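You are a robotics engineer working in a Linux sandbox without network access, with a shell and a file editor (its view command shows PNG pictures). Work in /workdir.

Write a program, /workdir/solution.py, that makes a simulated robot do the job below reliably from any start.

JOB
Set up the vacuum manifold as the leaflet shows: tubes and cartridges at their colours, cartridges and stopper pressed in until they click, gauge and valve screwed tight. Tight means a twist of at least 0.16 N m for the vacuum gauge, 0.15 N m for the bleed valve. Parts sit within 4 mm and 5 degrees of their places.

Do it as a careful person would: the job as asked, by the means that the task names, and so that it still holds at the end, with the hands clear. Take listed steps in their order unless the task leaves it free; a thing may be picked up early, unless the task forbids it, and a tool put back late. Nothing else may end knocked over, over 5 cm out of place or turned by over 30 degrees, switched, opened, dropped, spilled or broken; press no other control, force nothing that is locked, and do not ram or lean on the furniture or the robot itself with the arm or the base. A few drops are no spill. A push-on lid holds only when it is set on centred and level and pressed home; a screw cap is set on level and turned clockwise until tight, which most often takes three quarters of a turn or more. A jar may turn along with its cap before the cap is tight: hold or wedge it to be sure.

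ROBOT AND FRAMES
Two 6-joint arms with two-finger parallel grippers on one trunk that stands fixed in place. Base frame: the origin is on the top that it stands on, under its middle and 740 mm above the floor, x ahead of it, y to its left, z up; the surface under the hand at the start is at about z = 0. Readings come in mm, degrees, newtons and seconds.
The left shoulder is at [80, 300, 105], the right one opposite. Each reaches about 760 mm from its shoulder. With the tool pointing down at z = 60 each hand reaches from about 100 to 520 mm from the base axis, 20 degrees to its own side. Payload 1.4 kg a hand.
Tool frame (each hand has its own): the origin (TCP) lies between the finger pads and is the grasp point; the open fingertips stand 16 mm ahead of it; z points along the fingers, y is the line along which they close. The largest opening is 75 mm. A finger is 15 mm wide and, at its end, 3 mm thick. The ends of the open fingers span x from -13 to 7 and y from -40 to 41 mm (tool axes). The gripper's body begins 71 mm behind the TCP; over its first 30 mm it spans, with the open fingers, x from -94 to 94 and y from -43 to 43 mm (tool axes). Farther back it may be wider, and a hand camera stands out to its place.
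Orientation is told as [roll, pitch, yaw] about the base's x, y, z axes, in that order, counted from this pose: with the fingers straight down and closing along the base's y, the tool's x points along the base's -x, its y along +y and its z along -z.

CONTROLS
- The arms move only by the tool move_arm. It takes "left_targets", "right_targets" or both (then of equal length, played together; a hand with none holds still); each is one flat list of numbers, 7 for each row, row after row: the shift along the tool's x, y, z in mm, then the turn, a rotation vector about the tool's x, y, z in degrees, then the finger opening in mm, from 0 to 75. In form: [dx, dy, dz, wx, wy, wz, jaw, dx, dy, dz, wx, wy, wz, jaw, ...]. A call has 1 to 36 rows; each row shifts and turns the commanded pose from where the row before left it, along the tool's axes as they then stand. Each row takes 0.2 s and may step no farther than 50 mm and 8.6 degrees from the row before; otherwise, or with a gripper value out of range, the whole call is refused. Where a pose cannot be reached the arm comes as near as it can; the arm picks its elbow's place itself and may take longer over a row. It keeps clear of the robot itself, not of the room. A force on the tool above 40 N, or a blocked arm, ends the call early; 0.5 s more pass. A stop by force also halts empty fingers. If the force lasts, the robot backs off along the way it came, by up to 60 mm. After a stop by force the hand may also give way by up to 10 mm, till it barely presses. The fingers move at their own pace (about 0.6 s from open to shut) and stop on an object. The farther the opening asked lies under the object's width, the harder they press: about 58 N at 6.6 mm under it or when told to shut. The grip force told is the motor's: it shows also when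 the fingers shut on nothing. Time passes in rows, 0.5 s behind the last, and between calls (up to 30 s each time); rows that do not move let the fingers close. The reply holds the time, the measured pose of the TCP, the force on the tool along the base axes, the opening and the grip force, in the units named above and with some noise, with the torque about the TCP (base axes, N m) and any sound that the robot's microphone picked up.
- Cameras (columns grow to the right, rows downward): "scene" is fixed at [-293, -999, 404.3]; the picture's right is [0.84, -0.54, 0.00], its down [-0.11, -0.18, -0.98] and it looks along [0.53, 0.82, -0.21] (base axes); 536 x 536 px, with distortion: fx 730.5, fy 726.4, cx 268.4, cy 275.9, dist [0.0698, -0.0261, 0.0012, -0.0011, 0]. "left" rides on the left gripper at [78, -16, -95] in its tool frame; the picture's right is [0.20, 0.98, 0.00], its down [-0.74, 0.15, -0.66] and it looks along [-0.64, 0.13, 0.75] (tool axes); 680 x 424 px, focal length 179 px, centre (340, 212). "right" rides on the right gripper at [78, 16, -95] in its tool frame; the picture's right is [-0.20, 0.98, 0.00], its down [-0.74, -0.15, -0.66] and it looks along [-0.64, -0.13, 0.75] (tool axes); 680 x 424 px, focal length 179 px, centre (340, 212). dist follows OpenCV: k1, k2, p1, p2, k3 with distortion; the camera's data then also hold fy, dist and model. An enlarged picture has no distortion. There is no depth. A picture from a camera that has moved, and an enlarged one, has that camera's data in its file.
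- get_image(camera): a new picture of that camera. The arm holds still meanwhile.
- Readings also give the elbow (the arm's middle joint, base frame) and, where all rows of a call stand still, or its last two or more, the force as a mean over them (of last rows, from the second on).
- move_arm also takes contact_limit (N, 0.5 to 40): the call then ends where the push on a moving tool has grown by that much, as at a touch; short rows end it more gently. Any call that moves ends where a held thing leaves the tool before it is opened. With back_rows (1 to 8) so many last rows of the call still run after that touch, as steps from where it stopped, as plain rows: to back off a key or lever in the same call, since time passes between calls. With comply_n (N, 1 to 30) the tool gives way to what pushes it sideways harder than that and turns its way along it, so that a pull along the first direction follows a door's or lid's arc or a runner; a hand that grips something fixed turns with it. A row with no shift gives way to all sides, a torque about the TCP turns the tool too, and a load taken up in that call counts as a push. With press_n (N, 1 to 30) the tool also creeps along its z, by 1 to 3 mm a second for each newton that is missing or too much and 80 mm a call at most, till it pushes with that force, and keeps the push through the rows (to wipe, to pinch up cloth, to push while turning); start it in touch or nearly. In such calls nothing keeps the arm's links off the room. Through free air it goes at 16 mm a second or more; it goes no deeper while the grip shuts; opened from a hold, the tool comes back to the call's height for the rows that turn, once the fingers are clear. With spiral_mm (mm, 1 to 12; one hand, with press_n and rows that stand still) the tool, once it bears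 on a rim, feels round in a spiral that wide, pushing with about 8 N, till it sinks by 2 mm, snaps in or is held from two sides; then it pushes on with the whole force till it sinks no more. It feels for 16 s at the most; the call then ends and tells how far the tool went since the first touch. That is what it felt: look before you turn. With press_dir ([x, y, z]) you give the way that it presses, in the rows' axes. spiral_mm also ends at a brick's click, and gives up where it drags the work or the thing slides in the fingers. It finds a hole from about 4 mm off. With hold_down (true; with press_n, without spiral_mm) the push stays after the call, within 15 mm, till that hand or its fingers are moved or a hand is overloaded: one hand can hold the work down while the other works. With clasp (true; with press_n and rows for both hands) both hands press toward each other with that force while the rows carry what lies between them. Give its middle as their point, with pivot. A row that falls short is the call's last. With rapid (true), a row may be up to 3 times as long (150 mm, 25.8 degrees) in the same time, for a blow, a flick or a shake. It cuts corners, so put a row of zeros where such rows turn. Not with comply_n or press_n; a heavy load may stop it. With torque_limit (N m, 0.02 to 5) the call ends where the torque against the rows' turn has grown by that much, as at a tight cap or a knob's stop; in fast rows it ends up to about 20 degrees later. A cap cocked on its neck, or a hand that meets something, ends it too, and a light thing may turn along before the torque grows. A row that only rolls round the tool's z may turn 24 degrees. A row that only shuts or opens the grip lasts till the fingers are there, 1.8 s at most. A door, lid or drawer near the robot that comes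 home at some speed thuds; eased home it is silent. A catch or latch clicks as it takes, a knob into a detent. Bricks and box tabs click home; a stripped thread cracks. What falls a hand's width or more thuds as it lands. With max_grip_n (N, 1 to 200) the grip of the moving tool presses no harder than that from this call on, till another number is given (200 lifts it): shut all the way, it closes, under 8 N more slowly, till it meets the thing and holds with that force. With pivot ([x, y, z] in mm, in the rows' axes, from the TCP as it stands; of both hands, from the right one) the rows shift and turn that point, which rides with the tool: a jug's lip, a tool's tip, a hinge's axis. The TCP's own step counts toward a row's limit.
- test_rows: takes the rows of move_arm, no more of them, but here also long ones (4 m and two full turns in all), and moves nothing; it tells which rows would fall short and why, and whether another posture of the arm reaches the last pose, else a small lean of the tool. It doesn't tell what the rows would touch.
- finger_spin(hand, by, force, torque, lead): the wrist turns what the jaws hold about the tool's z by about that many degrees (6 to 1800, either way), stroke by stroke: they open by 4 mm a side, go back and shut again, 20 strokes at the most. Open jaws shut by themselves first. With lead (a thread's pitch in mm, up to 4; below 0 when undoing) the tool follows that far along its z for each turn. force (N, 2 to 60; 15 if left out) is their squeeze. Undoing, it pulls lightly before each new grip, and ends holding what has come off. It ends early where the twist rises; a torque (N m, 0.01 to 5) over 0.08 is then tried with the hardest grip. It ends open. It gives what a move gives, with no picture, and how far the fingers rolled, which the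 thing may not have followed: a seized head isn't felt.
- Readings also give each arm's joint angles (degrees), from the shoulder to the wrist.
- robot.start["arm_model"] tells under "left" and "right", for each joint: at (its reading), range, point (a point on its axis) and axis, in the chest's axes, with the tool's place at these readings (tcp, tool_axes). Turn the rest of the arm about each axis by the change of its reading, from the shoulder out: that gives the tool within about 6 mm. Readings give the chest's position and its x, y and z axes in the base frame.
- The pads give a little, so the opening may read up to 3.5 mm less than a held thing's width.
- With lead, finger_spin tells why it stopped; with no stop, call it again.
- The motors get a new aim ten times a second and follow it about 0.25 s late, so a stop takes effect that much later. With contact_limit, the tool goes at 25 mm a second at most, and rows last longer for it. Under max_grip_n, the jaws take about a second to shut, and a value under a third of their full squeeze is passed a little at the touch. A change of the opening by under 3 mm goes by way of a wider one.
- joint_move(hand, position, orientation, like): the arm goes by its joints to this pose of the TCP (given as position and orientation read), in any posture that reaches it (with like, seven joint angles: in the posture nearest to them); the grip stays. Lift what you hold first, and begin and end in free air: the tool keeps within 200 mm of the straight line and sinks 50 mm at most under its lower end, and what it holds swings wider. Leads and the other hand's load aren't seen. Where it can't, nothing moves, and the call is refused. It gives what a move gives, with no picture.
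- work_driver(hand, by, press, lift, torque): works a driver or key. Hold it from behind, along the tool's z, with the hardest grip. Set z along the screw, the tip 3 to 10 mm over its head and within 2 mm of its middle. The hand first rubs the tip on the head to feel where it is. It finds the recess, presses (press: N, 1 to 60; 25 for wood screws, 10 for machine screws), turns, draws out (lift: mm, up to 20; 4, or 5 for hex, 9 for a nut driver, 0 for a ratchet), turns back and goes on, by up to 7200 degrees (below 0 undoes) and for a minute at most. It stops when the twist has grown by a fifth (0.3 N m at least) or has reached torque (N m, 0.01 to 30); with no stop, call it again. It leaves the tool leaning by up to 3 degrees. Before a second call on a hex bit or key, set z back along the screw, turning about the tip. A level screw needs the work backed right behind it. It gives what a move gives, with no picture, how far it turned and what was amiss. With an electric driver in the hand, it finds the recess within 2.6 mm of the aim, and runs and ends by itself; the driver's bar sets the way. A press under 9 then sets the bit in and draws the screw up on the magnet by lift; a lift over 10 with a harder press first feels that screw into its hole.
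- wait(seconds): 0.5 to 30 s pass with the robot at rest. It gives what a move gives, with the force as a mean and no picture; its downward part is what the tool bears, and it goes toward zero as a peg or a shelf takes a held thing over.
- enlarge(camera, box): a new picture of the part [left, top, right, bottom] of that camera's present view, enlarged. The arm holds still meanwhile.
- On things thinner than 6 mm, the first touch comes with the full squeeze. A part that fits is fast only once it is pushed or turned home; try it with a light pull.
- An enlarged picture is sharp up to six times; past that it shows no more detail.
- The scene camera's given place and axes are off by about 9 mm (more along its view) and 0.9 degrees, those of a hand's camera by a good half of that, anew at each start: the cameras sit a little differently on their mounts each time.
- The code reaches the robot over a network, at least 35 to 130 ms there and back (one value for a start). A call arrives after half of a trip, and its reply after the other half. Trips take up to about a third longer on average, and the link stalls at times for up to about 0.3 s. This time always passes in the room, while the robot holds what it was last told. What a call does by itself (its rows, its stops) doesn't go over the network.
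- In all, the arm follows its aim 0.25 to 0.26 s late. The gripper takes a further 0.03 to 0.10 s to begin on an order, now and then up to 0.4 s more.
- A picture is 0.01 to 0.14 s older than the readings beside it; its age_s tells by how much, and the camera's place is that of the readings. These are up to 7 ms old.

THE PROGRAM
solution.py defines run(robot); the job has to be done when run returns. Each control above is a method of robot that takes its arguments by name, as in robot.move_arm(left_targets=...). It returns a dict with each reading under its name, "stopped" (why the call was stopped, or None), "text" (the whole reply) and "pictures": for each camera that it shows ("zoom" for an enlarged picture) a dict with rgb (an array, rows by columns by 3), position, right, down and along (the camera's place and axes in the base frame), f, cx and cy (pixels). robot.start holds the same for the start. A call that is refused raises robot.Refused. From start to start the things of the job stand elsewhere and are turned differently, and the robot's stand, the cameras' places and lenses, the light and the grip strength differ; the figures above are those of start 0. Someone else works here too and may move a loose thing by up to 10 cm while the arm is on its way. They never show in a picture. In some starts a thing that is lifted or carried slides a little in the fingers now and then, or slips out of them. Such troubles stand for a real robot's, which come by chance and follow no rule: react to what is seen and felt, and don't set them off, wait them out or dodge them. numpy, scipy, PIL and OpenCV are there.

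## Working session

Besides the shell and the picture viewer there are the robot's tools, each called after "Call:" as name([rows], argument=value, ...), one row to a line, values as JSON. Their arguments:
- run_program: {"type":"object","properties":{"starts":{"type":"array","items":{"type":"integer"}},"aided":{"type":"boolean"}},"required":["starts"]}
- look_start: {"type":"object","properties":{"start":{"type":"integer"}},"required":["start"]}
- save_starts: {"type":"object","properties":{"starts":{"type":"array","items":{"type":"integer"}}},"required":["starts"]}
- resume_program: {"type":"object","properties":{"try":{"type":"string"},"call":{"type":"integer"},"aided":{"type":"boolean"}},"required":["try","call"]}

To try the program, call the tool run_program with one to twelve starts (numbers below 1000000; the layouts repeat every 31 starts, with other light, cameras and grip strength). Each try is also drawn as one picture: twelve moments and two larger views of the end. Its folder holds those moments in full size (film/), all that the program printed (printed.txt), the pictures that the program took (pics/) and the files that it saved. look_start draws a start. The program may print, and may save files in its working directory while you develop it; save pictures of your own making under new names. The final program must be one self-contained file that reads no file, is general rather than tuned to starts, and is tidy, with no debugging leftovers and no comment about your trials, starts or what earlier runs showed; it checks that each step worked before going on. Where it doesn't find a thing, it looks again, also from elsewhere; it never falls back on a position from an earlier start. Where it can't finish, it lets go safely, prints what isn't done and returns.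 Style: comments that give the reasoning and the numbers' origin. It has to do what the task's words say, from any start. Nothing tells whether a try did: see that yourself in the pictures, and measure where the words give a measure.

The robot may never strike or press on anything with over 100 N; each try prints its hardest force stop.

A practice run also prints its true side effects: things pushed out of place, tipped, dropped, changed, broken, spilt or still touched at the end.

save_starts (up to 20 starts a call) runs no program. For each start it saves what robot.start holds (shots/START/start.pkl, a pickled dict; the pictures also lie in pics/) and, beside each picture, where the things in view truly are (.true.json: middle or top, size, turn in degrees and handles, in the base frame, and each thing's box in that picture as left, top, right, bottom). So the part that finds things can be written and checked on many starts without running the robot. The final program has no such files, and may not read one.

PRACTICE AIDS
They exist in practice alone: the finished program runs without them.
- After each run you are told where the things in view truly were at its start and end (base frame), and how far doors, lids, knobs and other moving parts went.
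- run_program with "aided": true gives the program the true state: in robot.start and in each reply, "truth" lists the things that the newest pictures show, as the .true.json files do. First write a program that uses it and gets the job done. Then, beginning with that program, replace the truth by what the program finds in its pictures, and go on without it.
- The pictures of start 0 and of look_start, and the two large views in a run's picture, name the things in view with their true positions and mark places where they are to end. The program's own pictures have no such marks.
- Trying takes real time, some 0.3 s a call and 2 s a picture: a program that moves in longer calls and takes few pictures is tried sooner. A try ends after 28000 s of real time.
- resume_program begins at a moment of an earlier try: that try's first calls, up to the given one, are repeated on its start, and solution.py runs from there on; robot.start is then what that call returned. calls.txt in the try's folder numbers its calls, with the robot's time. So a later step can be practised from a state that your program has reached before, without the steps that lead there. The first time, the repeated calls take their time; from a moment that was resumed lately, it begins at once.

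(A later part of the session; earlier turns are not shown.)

```bash
cd /workdir; cat src/j_job.py
```

```text
# ---------------------------------------------------------------------------------------------
# The job

STEPS = (("rack",), ("tube",), ("lid",), ("gauge", "valve"), ("stopcock", "stopper"), ("cartridge",))
PATIENCE = 14  # how often one thing may be taken up
# Squeeze (N) for the thin-walled parts; all else takes the full one.
SQUEEZE = {"tube": 35, "cartridge": 40}
# The pads slip at a twist of about squeeze times radius: with these, at 0.45 N m, so no thread is overloaded.
SCREW_SQUEEZE = {"valve": 37, "gauge": 24}
TIGHT = 0.27  # N m: the 0.16 that the job asks for, and 0.11 for the joints' friction in the reading
# Where a tip is tried, from where its hole shows: toward the camera, which is the less certain way, and across.
AIMS = [(0, 0), (0, 0), (1, 0), (-1, 0), (0, 0.8), (0, -0.8), (2, 0), (-2, 0)]
CLICKING = ("stopper", "cartridge")
# Heights (mm) and forces (N) with which they are pressed in. A cartridge rubs from the start and clicks at about 5 N.
PRESSES = [(4, 2), (1, 3), (-1, 4.5), (-1, 6.5), (-1, 9), (-1, 12), (-1, 15)]


class Job:
    def __init__(self, robot):
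        self.room, self.calibration = Room(), Calibration()
        self.arms = [Arm(robot, name, self.room, self.calibration) for name in ("left", "right")]
        self.arms[0].other, self.arms[1].other = self.arms[1], self.arms[0]
        self.finder = Finder(self.arms, self.room, self.calibration)
        self.goes, self.presses = collections.Counter(), collections.Counter()

    def prepare(self):
        """Draws the arms in, measures the cameras on their mounts and finds everything."""
        for arm in self.arms:
            arm.jaw = 75.0
            arm.travel(PARK)
            for change in (0, 25, -25):
                if change:
                    arm.travel(PARK + (0, 0, 0, -12, change, change))
                if arm.find_fingers():
                    break
        self.finder.find_all()
        self.choose_asides()

    def choose_asides(self):
        """Each arm waits swung outward, as far as the walls leave it room."""
        for arm in self.arms:
            options = PARK + np.outer((-65, -50, -35, -20, 0), (1, 0, 0, 0, 0, 0))
            gaps = arm.clearance(forward(arm.side, options), 75)
            arm.aside = options[np.minimum(gaps, ROOMY + 10).argmax()]

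    # Where things belong

    def goals(self, thing):
        if thing.kind in ("rack", "lid"):  # the tank stands across the robot's view, its -y to the front
            tank, z = self.room.one("tank"), IN_TANK[thing.kind]
            return [Place(tank.pose @ slide(0, 0, z), tank, max(TANK_TOP - z, LID_LIP), final=True)]
        # Where the fingers cannot go down into the tank, a tube slides the last bit through the rack.
        return [Place(slide(0, 0, up) @ pose, seat, depth - up, ANY_SPIN, up / 6, True)
                for seat, pose, depth in self.finder.sockets(thing.kind, thing.colour) if self.room.vacant(pose, thing)
                for up in ((1.5, 8, 16, 26) if thing.kind == "tube" else (0,))]

    def socket(self, thing):
        """The goal in which a part already stands, if any."""
        if thing.seat is not None and thing.seat.kind in ("rack", "lid"):
            return next((p for p in self.goals(thing) if norm(thing.pose[:3, 3] - p.pose[:3, 3]) < 8), None)
        return None

    def stopovers(self, thing):
        holes = [] if thing.kind in LANDMARKS else self.finder.holes(thing.kind)
        return stopovers(thing, self.room, holes, self.arms[0].random)

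    def plan(self, thing):
        """The next carry of a thing: (arm, grip, tool pose, place). A lying cartridge always takes two."""
        socket, best = self.socket(thing), None
        for tries, enough in ((0, 12), (1, 22), (4, 0)):
            option = plan(self.arms, thing, [socket] if socket else self.goals(thing), lambda: self.stopovers(thing), tries)
            best = option if best is None or option[0] < best[0] else best
            if best[0] < enough + 7 * (thing.kind == "cartridge") or thing.seat is not None or thing.kind in LANDMARKS:
                break
        if best[1] is None:
            thing.tried.append((0, GRIPS[thing.kind][0]))  # other things first: they may be in the way
            raise Trouble(f"no grip takes the {thing.name}")
        return best[1:]

    def askew(self, stopcock):
        """By how much a standing stopcock has to be turned for its lever to face the labels."""
        return wrap(heading(stopcock.seat.pose[:3, 0]) - heading(stopcock.pose[:3, 0]))

    # Taking and leaving

    def pick(self, arm, thing, grip, tool):
        """Takes hold of a thing."""
        arm.other.stand_aside()
        thing.tried.append((arm.side, grip))
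        arm.jaw = grip.opening
        arm.travel(tool @ slide(-STANDOFF * grip.way))
        before, fresh, thing.fresh = thing.middle, thing.fresh, False
        if not self.finder.check(arm, thing) and not fresh:
            raise Lost(thing, "does not show at its place")
        if norm(thing.middle - before) > 9:
            raise Trouble(f"the {thing.name} has moved")
        tools = resting(thing, thing.pose).poses() @ grip.tool
        tool = tools[distance(tools, tool)[1].argmin()]
        flipped = thing.kind == "stopcock" and (tool @ grip.pose)[:3, 1] @ thing.pose[:3, 1] < 0
        pose = tool @ grip.pose @ turn(Z, 180 * flipped)
        tool = slide(0, 0, max(0, 1.0 - arm.lowest(tool, grip.opening))) @ tool
        arm.creep([tool @ slide(-back * grip.way) for back in (30, 20, 12, 6)])
        miss = arm.step(tool)
        if miss[2] > 2 and arm.lowest(tool, grip.opening) < 6:  # the table is a little higher than it seemed
            tool, pose = slide(0, 0, miss[2] + 0.5) @ np.array([tool, pose])
            miss = arm.step(tool)
        for _ in range(2):
            if norm(miss) > 2.5:
                arm.make_up(tool)
                miss = arm.step(tool)
        if norm(miss) > 3.5:
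            raise Trouble(f"something holds the {arm.name} hand back")
        # The pads centre the thing and turn it into line; along them it stays as the hand has met it.
        offset = log6(slide(-grip.point) @ inv(arm.tool) @ tool @ slide(grip.point)) * (1, 0, 1, 0, 1, 0)
        arm.jaws(0, max_grip_n=SQUEEZE.get(thing.kind, 200 if grip.width else 30))
        say("   closed", arm.width, "of", grip.width, "grip", arm.squeeze)  #dbg
        if not (grip.width - 4.5 < arm.width < grip.width + 2 if grip.width else arm.width > 2.5):
            arm.jaws(grip.opening)
            raise Lost(thing, "was missed by the fingers")
        arm.held, arm.choice, arm.closed = thing, grip, min(arm.width, grip.width + 5)
        arm.grip = slide(grip.point) @ exp6(offset) @ slide(-grip.point) @ inv(tool) @ pose
        arm.grips = [arm.grip]

    def lift(self, arm):
        thing = arm.held
        depth, thing.seat, thing.depth, thing.landmark = thing.depth, None, 0.0, None
        arm.line(slide(0, 0, depth + LIFT) @ arm.tool, 10.0)
        self.finder.check_grip(arm)

    def bring(self, arm, place):
        """Takes the held thing to above a place. Returns the pose that it is to have there."""
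        thing = arm.held
        costs = rate(arm, thing, place, [arm.choice.at(arm.grip)])[0]
        if not np.isfinite(costs.min()):
            costs = rate(arm, thing, place, [arm.choice])[0]
        if thing.kind == "stopcock" and place.final:  # spares some turning afterwards
            costs += 1.5 * (place.spins != 0) + abs(wrap(place.spins)) / 60
        pose, seat = place.poses()[costs.argmin()], place.seat
        arm.travel(slide(0, 0, place.depth + LIFT) @ pose @ inv(arm.grip))
        self.finder.check_grip(arm)
        if seat is not None and seat.kind != "tank":
            relative = inv(seat.pose) @ pose
            self.finder.check_large(arm, seat, 6)
            pose = seat.pose @ relative
        return pose

    def leave(self, arm, thing, place, pose):
        """Lets go, draws the fingers back and makes sure that the thing stands or lies as it should."""
        arm.held = None
        arm.jaws(arm.choice.opening)
        arm.line(arm.tool @ slide(-STANDOFF * arm.choice.way))
        thing.seat, thing.depth, thing.tried = place.seat, place.depth, []
        if thing.kind in LANDMARKS:
            thing.pose = levelled(thing.pose, pose[2, 3])
        elif thing.kind == "tube" and place.final:
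            thing.pose = self.goals(thing)[0].pose @ slide(0, 0, -1.5)
        elif place.seat is not None:
            thing.pose = pose
        # What stays at its depth without a click through two full pressings had clicked before.
        thing.done = place.final and thing.kind != "stopcock" and (
            thing.kind not in CLICKING or arm.clicked or self.presses[thing.name] > 1)
        if place.seat is not None and place.seat.kind == "tank":
            return self.check_seating(arm, thing, pose)
        if not self.finder.check(arm, thing):
            raise Lost(thing, "does not show where it was left")
        say("   left", thing.name, thing.pose[:3, 3] - pose[:3, 3])  #dbg

    def check_seating(self, arm, thing, pose):
        """The rack or the lid is in if no corner is more than 3.5 mm too high: on the rim it would be 6 or more."""
        fit = self.finder.check_large(arm, thing)
        if not fit:
            raise Lost(thing, "does not show where it was left")
        offsets = put(inv(pose) @ fit.pose, corners((-100, -45, 0), (100, 45, 0)))
        say("   seating", offsets.mean(0), offsets[::2, 2])  #dbg
        thing.done = abs(offsets[:, 2]).max() < 3.5 and norm(offsets.mean(0)[:2]) < 6
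        if thing.done:  # what follows needs both arms to be exact here
            self.finder.acquaint([thing], 560)
        elif offsets[:, 2].min() < -3.5:
            thing.seat, thing.depth = None, 0.0
            raise Lost(self.room.one("tank"), "is not around the " + thing.name)

    # Putting in

    def lay(self, arm, pose):
        """Sets the held thing down on the table."""
        arm.creep([slide(0, 0, height) @ pose @ inv(arm.grip) for height in (10, 6)])
        for height in (3, 0.3):
            if arm.step(slide(0, 0, height) @ pose @ inv(arm.grip))[2] > 2:
                break

    def sink(self, arm, pose, top, bottom):
        """Lowers the held thing from one height above its pose to another. Returns whether nothing stopped it."""
        heights = [top - 4, top - 9] + list(np.arange(top - 16, bottom, -16))
        for height in [h for h in heights if h > bottom + 1] + [bottom]:
            lag = arm.step(slide(0, 0, height) @ pose @ inv(arm.grip))[2]
            if lag > 4.5 and not self.wiggle(arm, pose, height + lag - 4.5):
                return False
        return True

    def wiggle(self, arm, pose, height):
        """Circles and twists a thing that has caught on a rim, bearing lightly on it. Returns whether it went in."""
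        phase = np.linspace(0, 4 * np.pi, 21)
        radius = (4 if arm.held.kind == "tube" else 2.5) * np.sin(phase / 4)
        twist = np.sin(1.5 * phase) * (1 if arm.held.kind in LANDMARKS else 7)
        poses = slide(np.c_[radius * np.cos(phase), radius * np.sin(phase), 0 * phase + height]) @ pose @ turn(Z, twist)
        arm.send(arm.as_read(poses @ inv(arm.grip)) @ arm.bias)
        say("   wiggled", arm.held.pose[:3, 3] - pose[:3, 3] - height * Z)  #dbg
        return arm.held.pose[2, 3] - pose[2, 3] - height < 2.2

    def press_home(self, arm, pose):
        """Pushes ever harder, and no further than to the click. Returns whether the tip is in its socket.

        Once it is, it must not be drawn out again: a cartridge would take the stopcock along.
        """
        thing, above = arm.held, 0.0
        for height, force in PRESSES[thing.kind == "stopper":]:
            if arm.clicked:
                break
            above = height + arm.push(slide(0, 0, height) @ pose @ inv(arm.grip), force)[2]
            if not arm.clicked and (above < -5 or above > 5 and force >= 9):  # beside the socket, or on its rim
                return False
        self.presses[thing.name] += above < 1.5
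        arm.step(slide(0, 0, max(above, 0) * (not arm.clicked)) @ pose @ inv(arm.grip))
        return True

    def insert(self, arm, place, pose):
        """Puts the held part into a hole. Returns its pose there.

        A picture tells well where the tip is across the sight line, and poorly where along it. So the tip
        comes down along that line: then it meets the hole whatever its distance from the camera.
        """
        thing, kind = arm.held, arm.held.kind
        mouth = place.seat.pose[2, 3] + RACK_TOP - pose[2, 3] if place.seat.kind == "rack" else place.depth
        sight = (arm.tool @ arm.eye)[:3, 3] - thing.pose[:3, 3]
        toward = unit(sight * (1, 1, 0))
        slope = toward * min(norm(sight[:2]) / max(sight[2], 1), 0.6) * (kind != "tube") + Z
        catch = 2.8 if kind == "tube" else 1.4  # from so far off, a tip slides in by its own round end or chamfer
        clicks = place.final and kind in CLICKING
        bottom = 3 if clicks else 1.5 if place.final and kind in THREADS else 0  # a thread begins 3 mm up
        arm.clicked = False

        def tool_at(height, aim):
            return slide(mouth * Z + height * slope) @ aim @ inv(arm.grip)

        for k, (along, across) in enumerate(AIMS):
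            if k or mouth < place.depth:
                arm.line(slide(0, 0, mouth + 17) @ pose @ inv(arm.grip), 10.0)
            arm.creep([tool_at(height, pose) for height in (12, 7.5)])
            pose = self.finder.take_aim(arm, place.seat, pose)
            aim = slide(catch * (along * toward + across * np.cross(Z, toward))) @ pose
            miss = arm.creep([tool_at(height, aim) for height in (4.5, 2)])
            if norm(miss[:2]) > 0.8 * catch:
                arm.creep([tool_at(1.3, aim)])
            arm.step(tool_at(-1, aim))
            if (kind == "cartridge" and clicks or self.sink(arm, aim, mouth, bottom)) and (
                    not clicks or self.press_home(arm, aim)):
                return pose
            say("   BLOCKED")  #dbg
        arm.line(slide(0, 0, place.depth + LIFT) @ pose @ inv(arm.grip), 10.0)
        raise Trouble(f"the {thing.name} does not go into its hole")

    def ease_in(self, arm, place, pose):
        """Brings the rack or the lid into the tank's mouth, which leaves it only a millimetre or two.

        Its near corner dips in first, well inside; then it is drawn against both walls and levelled.
        """
        signs = np.sign(put(inv(pose), arm_base(arm.side))[:2])
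        corner = np.r_[signs * (100, 41), 0]

        def tool_at(inward, depth, lean):
            tilt = turn(X, -signs[1] * 5 * lean, corner) @ turn(Y, signs[0] * 2 * lean, corner)
            return pose @ slide(*(-signs * inward), place.depth - depth) @ tilt @ inv(arm.grip)

        for inward in (5, 8, 3):
            arm.creep([tool_at(inward, depth, 1) for depth in (-10, -6, -2)])
            for args in ((inward, 3.5, 1), (-5, 3.5, 1), (-5, 4, 0.5), (-4, 4.5, 0)):
                arm.step(tool_at(*args))
            if arm.held.kind == "lid":
                if arm.step(tool_at(0, place.depth + 2, 0))[2] < 4:
                    return
            elif arm.step(tool_at(-2, 11, 0))[2] < 4.5 and self.sink(arm, pose, place.depth - 11, 0):
                return
            say("   BLOCKED")  #dbg
            arm.line(tool_at(0, -LIFT, 0), 10.0)
            self.finder.check_grip(arm)
        raise Lost(place.seat, f"does not take the {arm.held.name}")

    # Turning

    def screw(self, arm, pose):
        """Turns the held gauge or valve clockwise, stroke by stroke, until it is tight.

        Within the arms' reach the fingers can hardly ever point straight down at the lid, so the wrist's
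        own roll is of no use: the whole hand swings round the thread.
        """
        thing, bias = arm.held, arm.bias
        _, last, first = arcs(arm, thing, pose, [arm.choice.at(arm.grip)])[0]
        first, last, turned = max(first, 0), min(last, 0), 0
        say("   arc", first, last)  #dbg
        if first - last < 25:
            raise Trouble(f"there is no room to turn the {thing.name}")
        arm.swing(pose, first, 1.5)
        while turned < 2200:  # twice the thread's three turns
            arm.held, arm.jaw, arm.bias = thing, 0.0, bias
            # The fingers take hold 2 mm up, and so bear on the thread with some 3 N; more if it does not take.
            height = 0 if turned < 1300 else -3
            stopped = arm.swing(pose, last, height, torque_limit=0.24, max_grip_n=SCREW_SQUEEZE[thing.kind])["stopped"]
            turned += max(first - arm.spin(pose), 30)
            say("   stroke", round(turned), "Tz", arm.torque[2], "F", arm.force, thing.pose[:3, 3] - pose[:3, 3], arm.width, arm.squeeze)  #dbg
            tight = False
            if stopped and arm.spin(pose) > last + 8:  # a stop takes the load off: the twist is built up again
                arm.swing(pose, max(last, arm.spin(pose) - 15), height, still=3)
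                tight = arm.torque[2] > TIGHT
                say("   confirm Tz", arm.torque[2])  #dbg
            arm.held, arm.jaw = None, min(75.0, arm.choice.opening + 5)
            arm.swing(pose, 0 if tight else first, 2)
            if tight:
                return
            if turned < 250:  # not yet held by its thread, it must not be pushed askew
                arm.creep([slide(0, 0, 2) @ pose @ turn(Z, first) @ inv(arm.grip)] * 2)
        thing.pose, thing.seat, thing.depth = pose, self.room.one("lid"), 10.0
        raise Lost(thing, "does not get tight")

    def face_front(self, thing, place):
        """Turns a stopcock in its port, as far toward the front as one stroke goes."""
        wanted = self.askew(thing)
        options = [(cost + abs(wanted - np.clip(wanted, least, most)) / 12 + 2 * ((arm.side, grip) in thing.tried),
                    arm, grip, least, most) for arm in self.arms
                   for grip, (cost, least, most) in zip(TWIST_GRIPS, arcs(arm, thing, thing.pose, TWIST_GRIPS))]
        cost, arm, grip, least, most = min(options, key=lambda option: option[0])
        say("twist", round(wanted), arm.name, grip.slant, grip.width, least, most, round(cost, 1))  #dbg
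        if not np.isfinite(cost):
            raise Trouble("no grip turns the stopcock")
        self.pick(arm, thing, grip, thing.pose @ inv(grip.pose))
        pose = levelled(thing.pose, thing.pose[2, 3])
        angle = np.clip(self.askew(thing), least - 3, most + 3)
        arm.swing(pose, angle, 0)
        if abs(angle - arm.spin(pose)) > 0.8:
            arm.swing(pose, 2 * angle - arm.spin(pose), 0)
        self.leave(arm, thing, place, pose @ turn(Z, arm.spin(pose)))

    # The whole

    def deliver(self, arm, place):
        """Takes the held thing to a place and leaves it there."""
        thing, pose = arm.held, self.bring(arm, place)
        if place.seat is None:
            self.lay(arm, pose)
        elif place.seat.kind == "tank":
            self.ease_in(arm, place, pose)
        else:
            pose = self.insert(arm, place, pose)
        if place.final and thing.kind in THREADS:
            self.screw(arm, pose)
        self.leave(arm, thing, place, pose)

    def advance(self, thing):
        """Takes a thing one step nearer to being done."""
        socket = self.socket(thing)
        if socket and thing.kind in ("tube", "stopcock"):
            thing.done = thing.kind == "tube" or abs(self.askew(thing)) < 2.5
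            say("   askew", round(self.askew(thing), 1))  #dbg
            return thing.done or self.face_front(thing, socket)
        arm, grip, tool, place = self.plan(thing)
        self.pick(arm, thing, grip, tool)
        if socket and place.final:  # it only has to be made fast
            pose = frame(thing.pose[:3, :3], socket.pose[:3, 3])
            if thing.kind in THREADS:
                self.screw(arm, pose)
            else:
                arm.clicked = False
                if not self.press_home(arm, pose):
                    arm.line(arm.tool)
            return self.leave(arm, thing, place, pose)
        self.lift(arm)
        self.deliver(arm, place)

    def put_down(self, arm):
        """Leaves the held thing at the handiest free place."""
        thing, grip = arm.held, arm.choice.at(arm.grip)
        if thing.seat is not None:  # it has not been lifted
            return self.leave(arm, thing, Place(thing.pose, thing.seat, thing.depth), thing.pose)
        if arm.clearance(arm.tool[None], arm.width, arm.load)[0] < 8:
            arm.line(slide(0, 0, 25) @ arm.tool, 10.0)
        places = sorted(self.stopovers(thing), key=lambda place: rate(arm, thing, place, [grip], False).min())
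        for place in places[:40]:
            if np.isfinite(rate(arm, thing, place, [grip]).min()):
                tried = thing.tried
                self.deliver(arm, place)
                thing.tried = tried
                return
        self.let_down(arm, [place for place in places if place.seat is None])

    def let_down(self, arm, places, count=1500):
        """The last resort: holds the thing in any attitude, as low over the bare table as can be, and lets go."""
        thing, r = arm.held, arm.random.uniform(-1, 1, (3, count))
        middle = put(arm.grip, put(inv(thing.pose), thing.middle))
        tools = turn(Z, 180 * r[0]) @ turn(X, 30 * r[1]) @ turn(Y, 75 * r[2]) @ TOOL_DOWN
        spots = np.array([place.pose[:3, 3] for place in places] or [thing.middle])
        tools[:, :3, 3] = arm.random.choice(spots, count) - tools[:, :3, :3] @ middle
        tools[:, 2, 3] += 4 - arm.lowest(tools, arm.choice.opening, arm.load)
        tools = tools[margin(inverse(arm.side, stages(tools, 0)[:3])).min(0) > 3]
        tools = tools[np.argsort(put(tools, middle)[:, 2])][:100]
        for tool in tools[arm.clearance(tools, arm.choice.opening, arm.load) > 6][:1] if len(tools) else ():
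            arm.travel(slide(0, 0, LIFT) @ tool)
            arm.line(tool)
            return self.leave(arm, thing, Place(thing.pose), thing.pose)
        raise Trouble(f"there is no place to put the {thing.name} down")

    def recover(self, trouble):
        """Frees the hands and finds again what was lost."""
        for _ in range(4):
            say("TROUBLE", trouble)  #dbg
            print(DEV["calls"], trouble)  #dbg
            try:
                for arm in self.arms:
                    if arm.held is not None:
                        self.put_down(arm)
                    else:
                        arm.retreat()
                if isinstance(trouble, Lost):
                    self.finder.refind(trouble.thing, trouble.dropped)
                return
            except Trouble as further:
                trouble = further if isinstance(further, Lost) or not isinstance(trouble, Lost) else trouble
        raise trouble

    def complete(self, kinds):
        """Does one step of the leaflet: first what is begun, then what stands upright, last what gave trouble."""
        while True:
            things = [t for t in self.room.things if t.kind in kinds and not t.done]
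            if not things:
                break
            thing = min(things, key=lambda t: (not self.socket(t), len(t.tried), t.seat is None))
            self.goes[thing.name] += 1 / (5 if thing.kind == "stopcock" else 1)
            if self.goes[thing.name] > PATIENCE:
                raise Trouble(f"the {thing.name} does not get into its place")
            DEV["cap"](self)  #dbg
            try:
                self.advance(thing)
            except Trouble as trouble:
                if DEV["skip"](self, thing, trouble): continue  #dbg
                self.recover(trouble)
            DEV["mark"](self, thing)  #dbg
        if any(kind in kinds for kind, _ in self.finder.missing()):
            raise Trouble("a part was not found")

    def review(self):
        """Looks at each part on the lid once more. What is not as it should be counts as not done."""
        lid = self.room.one("lid")
        arm = self.finder.nearest_arm(lid.middle)
        self.finder.look_at(arm, put(lid.pose, corners((-100, -30, LID_TOP), (100, 30, 110))), 260, along=unit(X - Z))
        for thing in [t for t in self.room.things if t.seat is lid]:
            if not self.finder.check(arm, thing):
                self.recover(Lost(thing, "does not show at its place"))
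            say("REVIEW", thing.name, put(inv(lid.pose), thing.pose[:3, 3]), angle_between(thing.pose[:3, 2], Z).round(1), round(self.askew(thing), 1) if thing.kind == "stopcock" and thing.seat else "")  #dbg

    def undone(self):
        """Names of all that is not done."""
        return ([t.name for t in self.room.things if not t.done and any(t.kind in kinds for kinds in STEPS)]
                + [" ".join(filter(None, key[::-1])) + " (not found)" for key in self.finder.missing()]
                + [kind + " (not found)" for kind in LANDMARKS if self.room.one(kind) is None])

    def assemble(self):
        if not all(map(self.room.one, ("tank", "rack", "lid"))):
            raise Trouble("the manifold was not found")
        for _ in range(3):
            for kinds in STEPS:
                self.complete(kinds)
            self.review()
            if all(t.done for kinds in STEPS for t in self.room.things if t.kind in kinds):
                return

    def withdraw(self):
        """Leaves both hands empty and away from the work."""
        for arm in self.arms:
            try:
                if arm.held is not None:
                    self.put_down(arm)
                arm.retreat()
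                arm.travel(arm.aside)
            except Trouble as trouble:
                print("while withdrawing:", trouble)


def run(robot):
    job = Job(robot)
    try:
        job.prepare()
        job.assemble()
    except (Trouble, robot.Refused) as trouble:
        print("stopped:", trouble)
    job.withdraw()
    print("not done: " + ", ".join(job.undone()) if job.undone() else "the manifold is set up")
```

```bash
cd /workdir; cat src/e_room.py src/h_plan.py
```

```text
# ---------------------------------------------------------------------------------------------
# What is in the way, and paths around it

FAR = 40.0  # clearances beyond this are not told apart
CELL = 6.0  # of the map of the table
GRID = np.stack(np.meshgrid(np.arange(-120, 850, CELL), np.arange(-900, 1250, CELL), indexing="ij"), -1)
LEVELS = vec(0, 10, 20, 32, 45, 60, 80, 100, 130, 165, 200, 240, 280, 330)

# The arm as balls (link, centre, radius); link 6 is the tool.
ARM_BALLS = ([(1, (0, 0, z), 36) for z in (110, 160, 210)] + [(2, (0, 0, 0), 44), (2, (40, 0, 50), 40)]
             + [(2, (x, 0, 60), 31) for x in (90, 130, 170, 210)] + [(3, (0, 0, 0), 38), (3, (70, 0, 40), 40)])
HAND_BALLS = ([((x, y, z), 15) for x in (-82, -56, -30, -5) for y in (-29, 0, 29) for z in (-69, -88)]
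              + [((-44, 0, z), 33) for z in (-115, -142, -170)])


class Thing:
    def __init__(self, kind, model, pose, colour=None):
        self.kind, self.model, self.pose, self.colour = kind, model, pose, colour
        self.name = f"{colour} {kind}" if colour else kind
        self.landmark = None  # its number in the calibration, while it stands still
        self.seat = None  # the thing in which it stands, and how deep
        self.depth = 0.0
        self.done = False
        self.fresh = False  # it has just been seen from a good side
        self.tried = []  # (arm, grip) of the tries that went wrong

    @property
    def middle(self):
        return put(self.pose, (0, 0, getattr(self.model, "length", 0) / 2))

    def bulk(self):
        return [(self.pose @ place, half, radius) for place, half, radius in self.model.bulk]


def shell(model, step=20):
    """Points all over a model, in rings at most step apart."""
    points = []
    for place, half, radius in model.bulk:
        if radius:
            a = np.arange(8) * np.pi / 4
            around = np.c_[np.cos(a), np.sin(a)] * radius
        else:
            xs, ys = (np.linspace(-h, h, 2 + int(h / 11)) for h in half[:2])
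            around = [(x, y) for x in xs for y in ys if abs(x) == half[0] or abs(y) == half[1]]
        points.append(put(place, [(x, y, z) for x, y in around
                                  for z in np.linspace(-half[2], half[2], 2 + int(2 * half[2] / step))]))
    return np.vstack(points)


def hand_balls(side, opening):
    """The hand as points with radii, in the tool frame; the fingers are sampled finely."""
    zs, backs, thicks = np.array(FINGER[::-1], float).T
    balls = list(HAND_BALLS)
    for z, s in itertools.product((16, 10, 3, -5, -14, -22, -30, -38, -52), (1, -1)):
        back, thick = np.interp(z, zs, backs), np.interp(z, zs, thicks)
        for x in np.linspace(7, back, min(6, 2 + int((7 - back) / 9))):
            balls += [((x, s * (opening / 2 + y), z), 0) for y in ((0, thick) if x in (7, back) else (thick,))]
    lens = vec(81, -16.5 * side, -106)
    balls += [(lens, 19)] + [(lens + t * (vec(-10, 0, -120) - lens), 10) for t in (0.3, 0.55, 0.8)]
    return np.array([b[0] for b in balls], float), np.array([b[1] for b in balls], float)


def arm_bulk(side, q, opening):
    """An arm as an obstacle."""
    frames = links(side, q)
    boxes = [(1, (-38, -38, -30), (38, 38, 300)), (2, (-40, -38, -40), (270, 38, 95)),
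             (3, (-35, -36, -36), (112, 36, 80)), (6, *PALM), (6, (-77, -33, -200), (-11, 33, -100)),
             (6, (-10, -16.5 * side - 16, -126), (98, -16.5 * side + 16, -90))]
    for s, ((z1, _, _), (z0, back, thick)) in itertools.product((1, -1), zip(FINGER, FINGER[1:])):
        y0, y1 = sorted((s * opening / 2, s * (opening / 2 + thick)))
        boxes.append((6, (back, y0, z0), (7, y1, z1)))
    return [(frames[k] @ slide((vec(*lo) + hi) / 2), (vec(*hi) - lo) / 2, 0.0) for k, lo, hi in boxes]


# The arms' columns and the camera mast between them.
TRUNK = [(slide(66, y, 75), vec(48, 48, 75), 48.0) for y in (300, -300)] + [(slide(-10, 0, 300), vec(62, 62, 300), 62.0)]
FEET = [(slide(59, y, 0), vec(38, 101, 5), 0.0) for y in (300, -300)]  # the plates that the columns stand on


def bulk_distance(points, radii, bulk, far=FAR):
    """Distance from each ball to the nearest of the rounded boxes; true up to half of far."""
    out = np.full(len(points), float(far))
    columns = np.ascontiguousarray(points.T)
    lo, hi, pad = columns.min(1), columns.max(1), far / 2 + radii.max()
    for place, half, radius in bulk:
        middle, extent = place[:3, 3], abs(place[:3, :3]) @ half + pad
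        if (middle + extent < lo).any() or (middle - extent > hi).any():
            continue
        near = np.flatnonzero(abs(columns[1] - middle[1]) < extent[1])
        near = near[(abs(columns[0, near] - middle[0]) < extent[0]) & (abs(columns[2, near] - middle[2]) < extent[2])]
        x, y, z = (abs((points[near] - middle) @ place[:3, :3]) - half + (radius, radius, 0)).T
        flat = np.hypot(np.maximum(x, 0), np.maximum(y, 0)) + np.minimum(np.maximum(x, y), 0) - radius
        gap = np.hypot(np.maximum(flat, 0), np.maximum(z, 0)) + np.minimum(np.maximum(flat, z), 0)
        out[near] = np.minimum(out[near], gap - radii[near])
    return out


def silhouette(shot, pieces, grow):
    """Mask of where convex pieces (corners in the base frame) appear in a picture."""
    mask = np.zeros(shot.rgb.shape[:2], "u1")
    for piece in pieces:
        local = put(inv(shot.cam), piece)
        front, behind = local[local[:, 2] > 15], local[local[:, 2] <= 15]
        if len(front):
            t = (front[:, None, 2:] - 15) / (front[:, None, 2:] - behind[:, 2:])
            cut = (front[:, None] + t * (behind - front[:, None])).reshape(-1, 3)
            cv2.fillConvexPoly(mask, cv2.convexHull(np.rint(shot.pixels(np.vstack([front, cut]))).astype("i")), 1)
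    return cv2.dilate(mask, np.ones((2 * grow + 1,) * 2, "u1")) > 0


class Room:
    """The known things, the walls, and a map of whatever else stands on the table."""

    def __init__(self):
        self.things = []
        self.floor = np.zeros(GRID.shape[:2], bool)  # where the bare table has been seen
        self.walls = self.clutter = None
        self.heights = np.zeros(GRID.shape[:2])

    def of_kind(self, kind, colour=None):
        return [t for t in self.things if t.kind == kind and colour in (None, t.colour)]

    def one(self, kind):
        return next(iter(self.of_kind(kind)), None)

    def vacant(self, pose, but=None):
        """Whether no small thing has its tip in the hole at that pose."""
        return all(t is but or not hasattr(t.model, "length") or norm(t.pose[:3, 3] - pose[:3, 3]) > 12 for t in self.things)

    def chart(self, shots):
        """Carves the map: a place is free if the table is seen through it from anywhere.

        It is taken if it shows something unknown in every picture that has it in view.
        """
        cells = GRID.reshape(-1, 2)
        votes = np.zeros((3, len(LEVELS), len(cells)), "u1")
        known = [put(t.pose, p) for t in self.things if t.kind != "tank" for p in t.model.pieces]
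        for shot in shots:
            shot.known = shot.known | silhouette(shot, known, int(2 + shot.f / 90))  # they may be gone by now
            state = np.where(shot.robot | shot.known, 0,
                             np.where(shot.mask("bare"), 1, 3 - shot.mask("table"))).astype("u1")
            back = inv(shot.cam).astype("f")
            flat = cells.astype("f") @ back[:3, :2].T + back[:3, 3]
            for k, z in enumerate(LEVELS):
                local = flat + z * back[:3, 2]
                uv = shot.pixels(local)
                seen = np.flatnonzero(shot.inside(uv) & (local[:, 2] > 20) & (local[:, 2] < 750)
                                      & (norm(local, axis=1) < 3.5 * (shot.cam[2, 3] - z)))
                votes[:, k, seen] += shot.sample(state, uv[seen]) == vec(1, 2, 3)[:, None]
            shot.cache.clear()
        free, uneven, foreign = votes.reshape((3, -1) + GRID.shape[:2])
        taken = uneven + foreign
        self.floor = ndimage.binary_opening((free[0] > 0) & (free[0] >= taken[0]), iterations=2)
        # The walls lie beyond the table; behind its front edge, where the robot stands, is open air.
        home = [(-450, -440), (-450, 440), (430, -440), (430, 440)]
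        self.walls = hull(np.vstack([cv2.convexHull(GRID[self.floor].astype("f"))[:, 0], home]))
        solid = (free == 0) & (taken > 0)
        solid[0] = (taken[0] > free[0]) & (GRID[..., 0] > 130)
        # Of a shiny cup only the mouth differs from the table: what is under such a place counts as taken.
        patches = ndimage.label(ndimage.binary_opening(((free + uneven == 0) & (foreign > 1))[6], np.ones((3, 3))))[0]
        mouths = (np.bincount(patches.ravel()) < 90)[patches]
        solid[:7] |= ndimage.binary_dilation(mouths, iterations=2) & ndimage.binary_dilation(solid[0], iterations=4)
        solid[4:] |= (free[4:] == 0) & solid[3]
        # What is seen from one side only seems to reach up to the camera; near the arms that would pen them in.
        solid[8:] &= (taken[8:] > 3) | (GRID[..., 0] > 480)
        self.heights = np.r_[0, LEVELS[1:], 400][np.cumprod(solid, 0).sum(0)]
        self.heights = ndimage.grey_opening(self.heights, 2)
        self.fill_clutter()

    def fill_clutter(self):
        """Distance to the clutter from each voxel. What is low and next to a known thing is only its shadow."""
        points = np.c_[GRID.reshape(-1, 2), np.full(GRID[..., 0].size, 6.0)]
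        for thing in self.things:
            gap = bulk_distance(points, np.zeros(len(points)), thing.bulk(), 80).reshape(self.heights.shape)
            reach, low = (20, 25) if hasattr(thing.model, "length") else (32, 170)
            self.heights[(gap < 9) | ((gap < reach) & (self.heights < low))] = 0
        empty = np.arange(CELL / 2, 400, CELL) > self.heights[..., None]
        self.clutter = np.minimum(np.stack([ndimage.distance_transform_edt(e) * CELL if not e.all() else e * 99.0
                                            for e in np.moveaxis(empty, 2, 0)], 2), 99).astype("f")
        for k in range(1, self.clutter.shape[2]):
            self.clutter[..., k] = np.minimum(self.clutter[..., k], self.clutter[..., k - 1] + 0.8 * CELL)

    def open_at(self, point):
        """Whether a point is over the table and not inside tall clutter."""
        cell = np.clip(np.rint((point[:2] - GRID[0, 0]) / CELL).astype(int), 0, vec(*GRID.shape[:2]).astype(int) - 1)
        return (self.walls[:, :2] @ point[:2] + self.walls[:, 2]).max() < 0 and self.heights[tuple(cell)] < 100

    def distance(self, points, radii, ignore=(), extra=(), table=True):
        """Clearance of each ball. The fingers may come close to the flat table, so it counts as 7 mm farther."""
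        bulk = [b for t in self.things if t not in ignore for b in t.bulk()] + list(extra)
        out = np.minimum(bulk_distance(points, radii, bulk), points[:, 2] - radii + 7 if table else FAR)
        if self.walls is not None:
            index = np.rint((points - (*GRID[0, 0], CELL / 2)) / CELL).astype(int)
            gap = self.clutter[tuple(np.clip(index, 0, np.array(self.clutter.shape) - 1).T)] - CELL / 2
            out = np.minimum(out, gap - radii)
            outer = np.flatnonzero((abs(points[:, 1]) > 350) | (points[:, 0] > 350))
            gap = -(points[outer, :2] @ self.walls[:, :2].T + self.walls[:, 2]).max(1)
            out[outer] = np.minimum(out[outer], gap - radii[outer])
        return out
# ---------------------------------------------------------------------------------------------
# Choosing grips, and places to set a thing down where no single grip serves both ends

STANDOFF = 40.0  # the fingers come and go along their own axis from so far
LIFT = 14.0  # a thing is lifted so far clear of where it rested
ANY_SPIN = np.arange(0, 360, 10)


class Grip:
    """A way to hold a thing: its pose in the tool frame.

    The fingers close on the point at; slant is the angle between them and the thing's downward
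    axis, positive with its tip on the camera's side. The point lies ahead of the TCP by ahead or,
    for a thing that lies on the table, so that the fingertips pass its axis by bite.
    """

    def __init__(self, at, width, slant, cost, spin=0, ahead=None, bite=None, gap=4.5):
        if bite is not None:
            sine, cosine = abs(math.sin(math.radians(slant))), abs(math.cos(math.radians(slant)))
            ahead = (16 * sine + 6 * cosine - bite) / sine
        self.point, self.lying = vec(1, 0, ahead), bite is not None
        self.pose = slide(self.point) @ turn(Y, slant + 180) @ turn(Z, spin) @ slide(-vec(*at))
        self.width, self.opening, self.slant, self.cost = width, min(75.0, width + 2 * gap), slant, cost
        self.tool, self.way = inv(self.pose), Z  # the tool as the thing has it, and along what the fingers come and go

    def at(self, pose):
        """The same grip with the thing at a measured pose."""
        grip = copy.copy(self)
        grip.pose = pose
        return grip


class Grab(Grip):
    """A makeshift hold on a thing in a tight spot, only good for taking it to an open place.

    The fingers straddle it at any angle; as they close, they turn it into line with the pads.
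    """

    def __init__(self, rest, tool, centre, opening, way, endwise):
        super().__init__((0, 0, 0), 0, 0, 0, ahead=12)
        self.opening, self.way, self.tool = opening, way, inv(rest) @ tool
        axis = rest[:3, 2]
        swing = EYE if endwise else turn(Z, wrap(2 * (heading(tool[:3, 1]) + 90 - heading(axis))) / 2, centre)
        self.pose = inv(tool) @ slide(0, 0, -1) @ swing @ rest


def grips_for(kind):
    """Steep grips cost least, since with them the camera looks down on the work."""
    def standing(z, width, slants, ahead=6, cost=0.0, spin=0):
        return [Grip((0, 0, z), width, a, cost + abs(a) / 40, spin, ahead) for a in slants]

    def lying(z, width, height):
        return [Grip((0, 0, z), width, a, 1.0, bite=min(height - 1.8, 10))
                for a in (62, 68, 75, 83, 92, 103, 115, 127, 138, -42, -50, -60, -70, -80, -92, -105, -117)]

    steep = np.arange(-30, 53, 7.5)
    if kind == "rack":
        return [Grip((0, 14, 90), 17.3, a, abs(a) / 40, spin, ahead=4, gap=8)
                for a in (-15, 0, 10, 20, 30, 40, 50) for spin in range(0, 360, 15)]
    if kind == "lid":  # across its fin or, less firmly, by the fin's ends
        return [Grip((0, 15, 31 + 2 * (a > 53)), 50.6 if spin % 180 else 13, a, abs(a) / 40 + (spin % 180 > 0), spin,
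                     ahead=11 if a > 53 else 6, gap=9) for a in (*steep, 56, 58, 60) for spin in (0, 90, 180, 270)]
    if kind == "tube":
        return standing(90, 15.8, steep, 8) + lying(84, 15.8, 8)
    if kind == "cartridge":  # by its flange, or by the barrel with the fingers clear of the flange
        return standing(75, 20.8, steep, 8) + lying(38, 15.5, 8.5)
    if kind == "stopcock":  # by the ends of its cross barrel
        return standing(33, 22, steep, 8) + lying(30, 22, 6.5)
    if kind == "stopper":
        return standing(32, 14.8, steep, 8) + lying(30, 14.8, 7.4)
    if kind == "valve":
        return standing(34, 25.8, steep) + lying(33.5, 25.8, 12.9)
    return standing(42, 42, steep) + lying(42, 42, 21) + standing(42, 42, range(128, 233, 13), 9, -3)


GRIPS = {kind: grips_for(kind) for kind in ("rack", "lid", "tube", "cartridge", "stopcock", "stopper", "valve", "gauge")}
# To turn a standing stopcock: by the ends of its cross barrel, or across its body.
TWIST_GRIPS = [Grip((0, 0, z), width, a, abs(a) / 40, spin + half, ahead=8) for z, width, spin in ((33, 22, 0), (38, 13, 90))
               for half in (0, 180) for a in (-15, 0, 10, 20, 30, 40, 50)]


class Place:
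    """Where a thing rests or could rest: in a seat, so deep. It may as well be spun about its axis by any of spins."""

    def __init__(self, pose, seat=None, depth=0.0, spins=(0,), cost=0.0, final=False):
        self.pose, self.seat, self.depth, self.spins = pose, seat, depth, np.array(spins)
        self.cost, self.final = cost, final

    def poses(self):
        return self.pose @ turn(Z, self.spins)


def resting(thing, pose, seat=None, depth=0.0, cost=0.0):
    """The place with the spins that make no difference to a grip. A stopcock rolls into line between the pads."""
    spins = {"rack": (0,), "lid": (0,), "stopcock": (0, 180)}.get(thing.kind, ANY_SPIN)
    if abs(pose[2, 2]) < 0.9:  # counted from straight above
        pose = pose @ turn(Z, heading(pose[2, :2]))
        spins = np.add.outer((0, 180), (0, -8, 8, -16, 16, -25, 25)).ravel() if abs(pose[2, 2]) < 0.3 else ANY_SPIN
    return Place(pose, seat, depth, spins, cost)


def stages(tools, depth, ways=Z):
    """The poses that the hand goes through at a place: at it, drawn back, lifted."""
    return np.stack([tools, tools @ slide(-STANDOFF * ways), slide(0, 0, depth + LIFT) @ tools,
                     tools @ slide(-STANDOFF / 2 * ways), slide(0, 0, (depth + LIFT) / 2) @ tools])


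def rate(arm, thing, place, grips, careful=True):
    """Cost of each grip at a place, with each spin; infinite where the arm cannot take it."""
    tools = place.poses() @ inv(np.array([g.pose for g in grips]))[:, None]
    ways = np.broadcast_to(np.array([g.way for g in grips])[:, None], tools.shape[:2] + (3,))
    costs = np.full(tools.shape[:2], np.inf)
    allowed = (tools[..., 2, 2] < 0.1) & np.array([[place.seat is None or not isinstance(g, Grab)] for g in grips])
    if allowed.any():
        spare = margin(inverse(arm.side, stages(tools[allowed], place.depth, ways[allowed])[:3 if careful else 1])).min(0)
        costs[allowed] = np.where(spare > 3, np.maximum(16 - spare, 0) / 8, np.inf) + 4 * tools[allowed][:, 2, 1] ** 2
    for opening in {g.opening for g in grips} if careful else ():
        some = np.isfinite(costs) & (vec(*[g.opening for g in grips]) == opening)[:, None]
        costs[some] += np.where(arm.lowest(tools[some], opening) > 0.3, 0, np.inf)
        some &= np.isfinite(costs)
        if some.any():
            gaps = arm.clearance(stages(tools[some], place.depth, ways[some]).reshape(-1, 4, 4), opening,
                                 ignore=(thing,), alone=True).reshape(5, -1).min(0)
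            costs[some] += np.where(gaps > 1.2, np.maximum(8 - gaps, 0) ** 2 / 12, np.inf)
    # Held at a flat angle over a hole, a thing would have the camera below the hole's rim.
    slants = abs(vec(*[g.slant for g in grips]))
    extra = vec(*[g.cost / 2 for g in grips]) + np.clip(slants - 62, 0, 33) ** 2 / 80 * (place.seat is not None)
    if place.final and thing.kind in ("cartridge", "gauge", "valve"):  # the wrist gives way to a push from the side
        extra += np.clip(slants - 38, 0, 30) / 4 + 5 * (vec(*[g.lying for g in grips]) > 0)
    if place.final and thing.kind in THREADS:  # long strokes save time
        extra += 24 / np.maximum(np.isfinite(costs).sum(1), 1) - 2
    return costs + place.cost + extra[:, None]


def grabs(arm, thing, count=4000):
    """The best of so many random ways to get a slim thing between the fingers: [(cost, grab)]."""
    rest, length, skin = resting(thing, thing.pose).pose, thing.model.length, shell(thing.model, 3)
    r = arm.random.uniform(-1, 1, (7, count))
    tools = turn(Z, 180 * r[0]) @ turn(X, 35 * r[1]) @ turn(Y, 62 * r[2]) @ TOOL_DOWN
    stations = length / 2 + (length / 2 - 3) * r[3]
    centres = put(rest, np.outer(stations, Z))
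    tools[:, :3, 3] = centres - tools[:, :3, :3] @ (1, 0, 12)
    keep = margin(inverse(arm.side, tools)) > 0
    r, tools, stations, centres = r[:, keep], tools[keep], stations[keep], centres[keep]
    across = tools[:, :3, 1]
    down = unit(across * across[:, 2:] - Z)  # in the plane of the pads
    zs, backs, _ = np.array(FINGER[::-1], float).T

    def bites():
        """How far the fingertips reach down past the thing's axis."""
        return ((put(tools, [(7, 0, 16), (-5, 0, 16)]) - centres[:, None]) * down[:, None]).sum(-1).max(1)

    tools = slide(down * (6.5 + 3.5 * r[4] - bites())[:, None]) @ tools
    for _ in range(2):  # as wide as what lies between the pads, as deep as the table allows
        x, y, z = np.moveaxis(put(inv(tools) @ rest, skin), -1, 0)
        inside = (z < 18) & (x < 9) & (x > np.interp(z, zs, backs) - 2)
        lo, hi = np.where(inside, y, 99).min(1), np.where(inside, y, -99).max(1)
        gaps = 3.5 + 1.5 * r[5]
        openings = np.clip(4 * np.ceil((hi - lo + 2 * gaps) / 4), 4, 76)
        tools = tools @ slide(np.outer((lo + hi) / 2, Y))
        for opening in np.unique(openings):
            some = openings == opening
            rise = np.maximum(0.6 - arm.lowest(tools[some], opening), 0)
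            tools[some] = slide(down[some] * (rise / down[some, 2])[:, None]) @ tools[some]
    # A thing slides into line if both pads meet its sides; it can also be taken by its two ends.
    skew = np.degrees(np.arcsin(np.minimum(abs(across @ rest[:3, 2]), 0.999)))
    short = (7 + 6 * np.sin(np.radians(skew))) / np.cos(np.radians(skew)) - np.minimum(stations, length - stations)
    sidewise, endwise = (skew / 35) ** 2 + np.maximum(short, 0) / 3, 2 + ((90 - skew) / 10) ** 2
    costs = np.minimum(sidewise, endwise) + np.maximum(4.5 - bites(), 0) ** 2 / 2 + 4 * across[:, 2] ** 2 + (5 - gaps) / 2
    # Fingers that point along the thing could not lay it down.
    costs += np.maximum(np.degrees(np.arcsin(abs(tools[:, :3, 2] @ rest[:3, 2]) * 0.999)) - 40, 0) ** 2 / 60
    ways = unit(Z + np.clip(1 + 3 * r[6], 0, 3)[:, None] ** 2 * (down[:, None] @ tools[:, :3, :3])[:, 0])
    poses = stages(tools, 0, ways)
    spare = margin(inverse(arm.side, poses[:3])).min(0)
    costs += np.where((spare > 1.5) & (bites() > 2) & (hi > lo) & (openings < 76), np.maximum(12 - spare, 0) / 6, np.inf)
    for stage in (poses[:1], poses[1:]):
        for opening in np.unique(openings[costs < 12]):
            some = (openings == opening) & (costs < 12)
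            gaps = arm.clearance(stage[:, some].reshape(-1, 4, 4), opening, ignore=(thing,), alone=True)
            gaps = gaps.reshape(len(stage), -1).min(0)
            costs[some] += np.where(gaps > -1, np.maximum(7 - gaps, 0) ** 2 / 16, np.inf)
    return [(costs[k], Grab(rest, tools[k], centres[k], openings[k], ways[k], endwise[k] < sidewise[k]))
            for k in np.argsort(costs)[:6] if costs[k] < 20]


def arcs(arm, thing, pose, grips):
    """For each grip on a standing thing: its cost, and the least and the greatest angle to which it can turn it."""
    costs = rate(arm, thing, Place(pose, thing.seat, -LIFT, np.arange(-180, 181, 5)), grips)
    back, forth = (5 * np.cumprod(np.isfinite(half), 1).sum(1) - 5 for half in (costs[:, 36::-1], costs[:, 36:]))
    return list(zip(costs[:, 36], -back, forth))


def stopovers(thing, room, holes, random):
    """Free holes, and places on the bare table with room around them."""
    places = [resting(thing, pose, seat, depth) for seat, pose, depth in holes if room.vacant(pose, thing)]
    rests = [EYE] if thing.kind in LANDMARKS else [slide(-thing.model.length / 2, 0, 0) @ thing.model.rests[0]]
    spots = np.c_[random.uniform((150, -450), (520, 850), (2500, 2)), np.zeros(2500)]
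    spots[:800] = (thing.pose[:3, 3] + random.normal(size=(800, 3)) * 40) * (1, 1, 0)
    spots = spots[norm(np.maximum(abs(spots) - (60, 100, 0), 0), axis=1) > 110]  # close to the trunk the arms are cramped
    poses = slide(spots) @ turn(Z, random.uniform(0, 360, len(spots))) @ rests[0]
    points = shell(thing.model)
    points = points[put(rests[0], points)[:, 2] < 25][::2]
    world = (put(poses, points) * (1, 1, 0) + 9 * Z).reshape(-1, 3)
    gaps = room.distance(world, np.zeros(len(world)), (thing,), TRUNK + FEET, table=False).reshape(len(poses), -1).min(1)
    roomy = np.flatnonzero(gaps > (9 if thing.kind in LANDMARKS else 22))
    # A round part may roll once it is laid down, so a hole is better for it.
    return places + [resting(thing, poses[k], cost=1.5 + max(0, 20 - gaps[k]) / 10 + 3 * (thing.kind == "tube"))
                     for k in random.permutation(roomy)[:200]]


def plan(arms, thing, goals, find_stopovers, tries=0):
    """The cheapest chain of carries to one of the goals, with so many tries to find a grab as a first one.

    Returns (cost, arm, grip, tool pose, next place).
    """
    places = [resting(thing, thing.pose, thing.seat, thing.depth)] + goals
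    makeshifts = [sorted((g for _ in range(tries) for g in grabs(arm, thing)), key=lambda g: g[0])[:8] for arm in arms]
    options = [(arm, grip) for arm, found in zip(arms, makeshifts) for grip in GRIPS[thing.kind] + [g for _, g in found]]

    def rated(place, careful):
        return np.concatenate([rate(arm, thing, place, [g for a, g in options if a is arm], careful) for arm in arms])

    tables = [rated(place, True) for place in places]
    for k, (arm, grip) in enumerate(options):
        if isinstance(grip, Grab):
            tables[0][k] = 3 + next(cost for found in makeshifts for cost, grab in found if grab is grip)
        # What went wrong is better not done the same way again.
        tables[0][k] += 2.5 * sum(arm.side == side and grip.width == tried.width and abs(grip.slant - tried.slant) < 12
                                  for side, tried in thing.tried)
    costs, checked = np.array([t.min(1) for t in tables]), set(range(len(places)))
    ends = slice(1, len(places))
    if (costs[0] + costs[ends]).min() > 6.5 and np.isfinite(costs[0]).any():
        places += find_stopovers()
        costs = np.array([*costs, *(rated(place, False).min(1) for place in places[len(costs):])])
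    while True:
        # Backward from the goals: what the rest costs with each grip in hand, then from each place.
        rest, nexts = np.full(len(places), np.inf), []
        rest[ends] = 0
        for _ in range(3):
            onward = (costs + rest[:, None]).min(0)
            grip = (costs + onward).argmin(1)
            nexts.insert(0, (grip, (costs + rest[:, None]).argmin(0)[grip]))
            total = (costs + onward).min(1)
            rest = total + 3.0  # each further carry is a further chance to fail
            rest[ends] = 0
        if not np.isfinite(total[0]):
            return np.inf, None, None, None, None
        chain = [0]
        for _, place in nexts:
            if not 0 < chain[-1] < ends.stop:
                chain.append(place[chain[-1]])
        if set(chain) <= checked:
            break
        for k in set(chain) - checked:
            costs[k] = rated(places[k], True).min(1)
            checked.add(k)
    first = nexts[0][0][0]
    arm, grip = options[first]
    tool = places[0].poses()[tables[0][first].argmin()] @ grip.tool
    say("plan", thing.name, round(total[0], 1), "hops", len(chain) - 1, arm.name, "slant", grip.slant, "w", grip.width, grip.opening, "first", round(costs[0][first], 1))  #dbg
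    DEV["cost"] = total[0], costs[0][first], len(chain) - 1  #dbg
    return total[0], arm, grip, tool, places[chain[1]]
```

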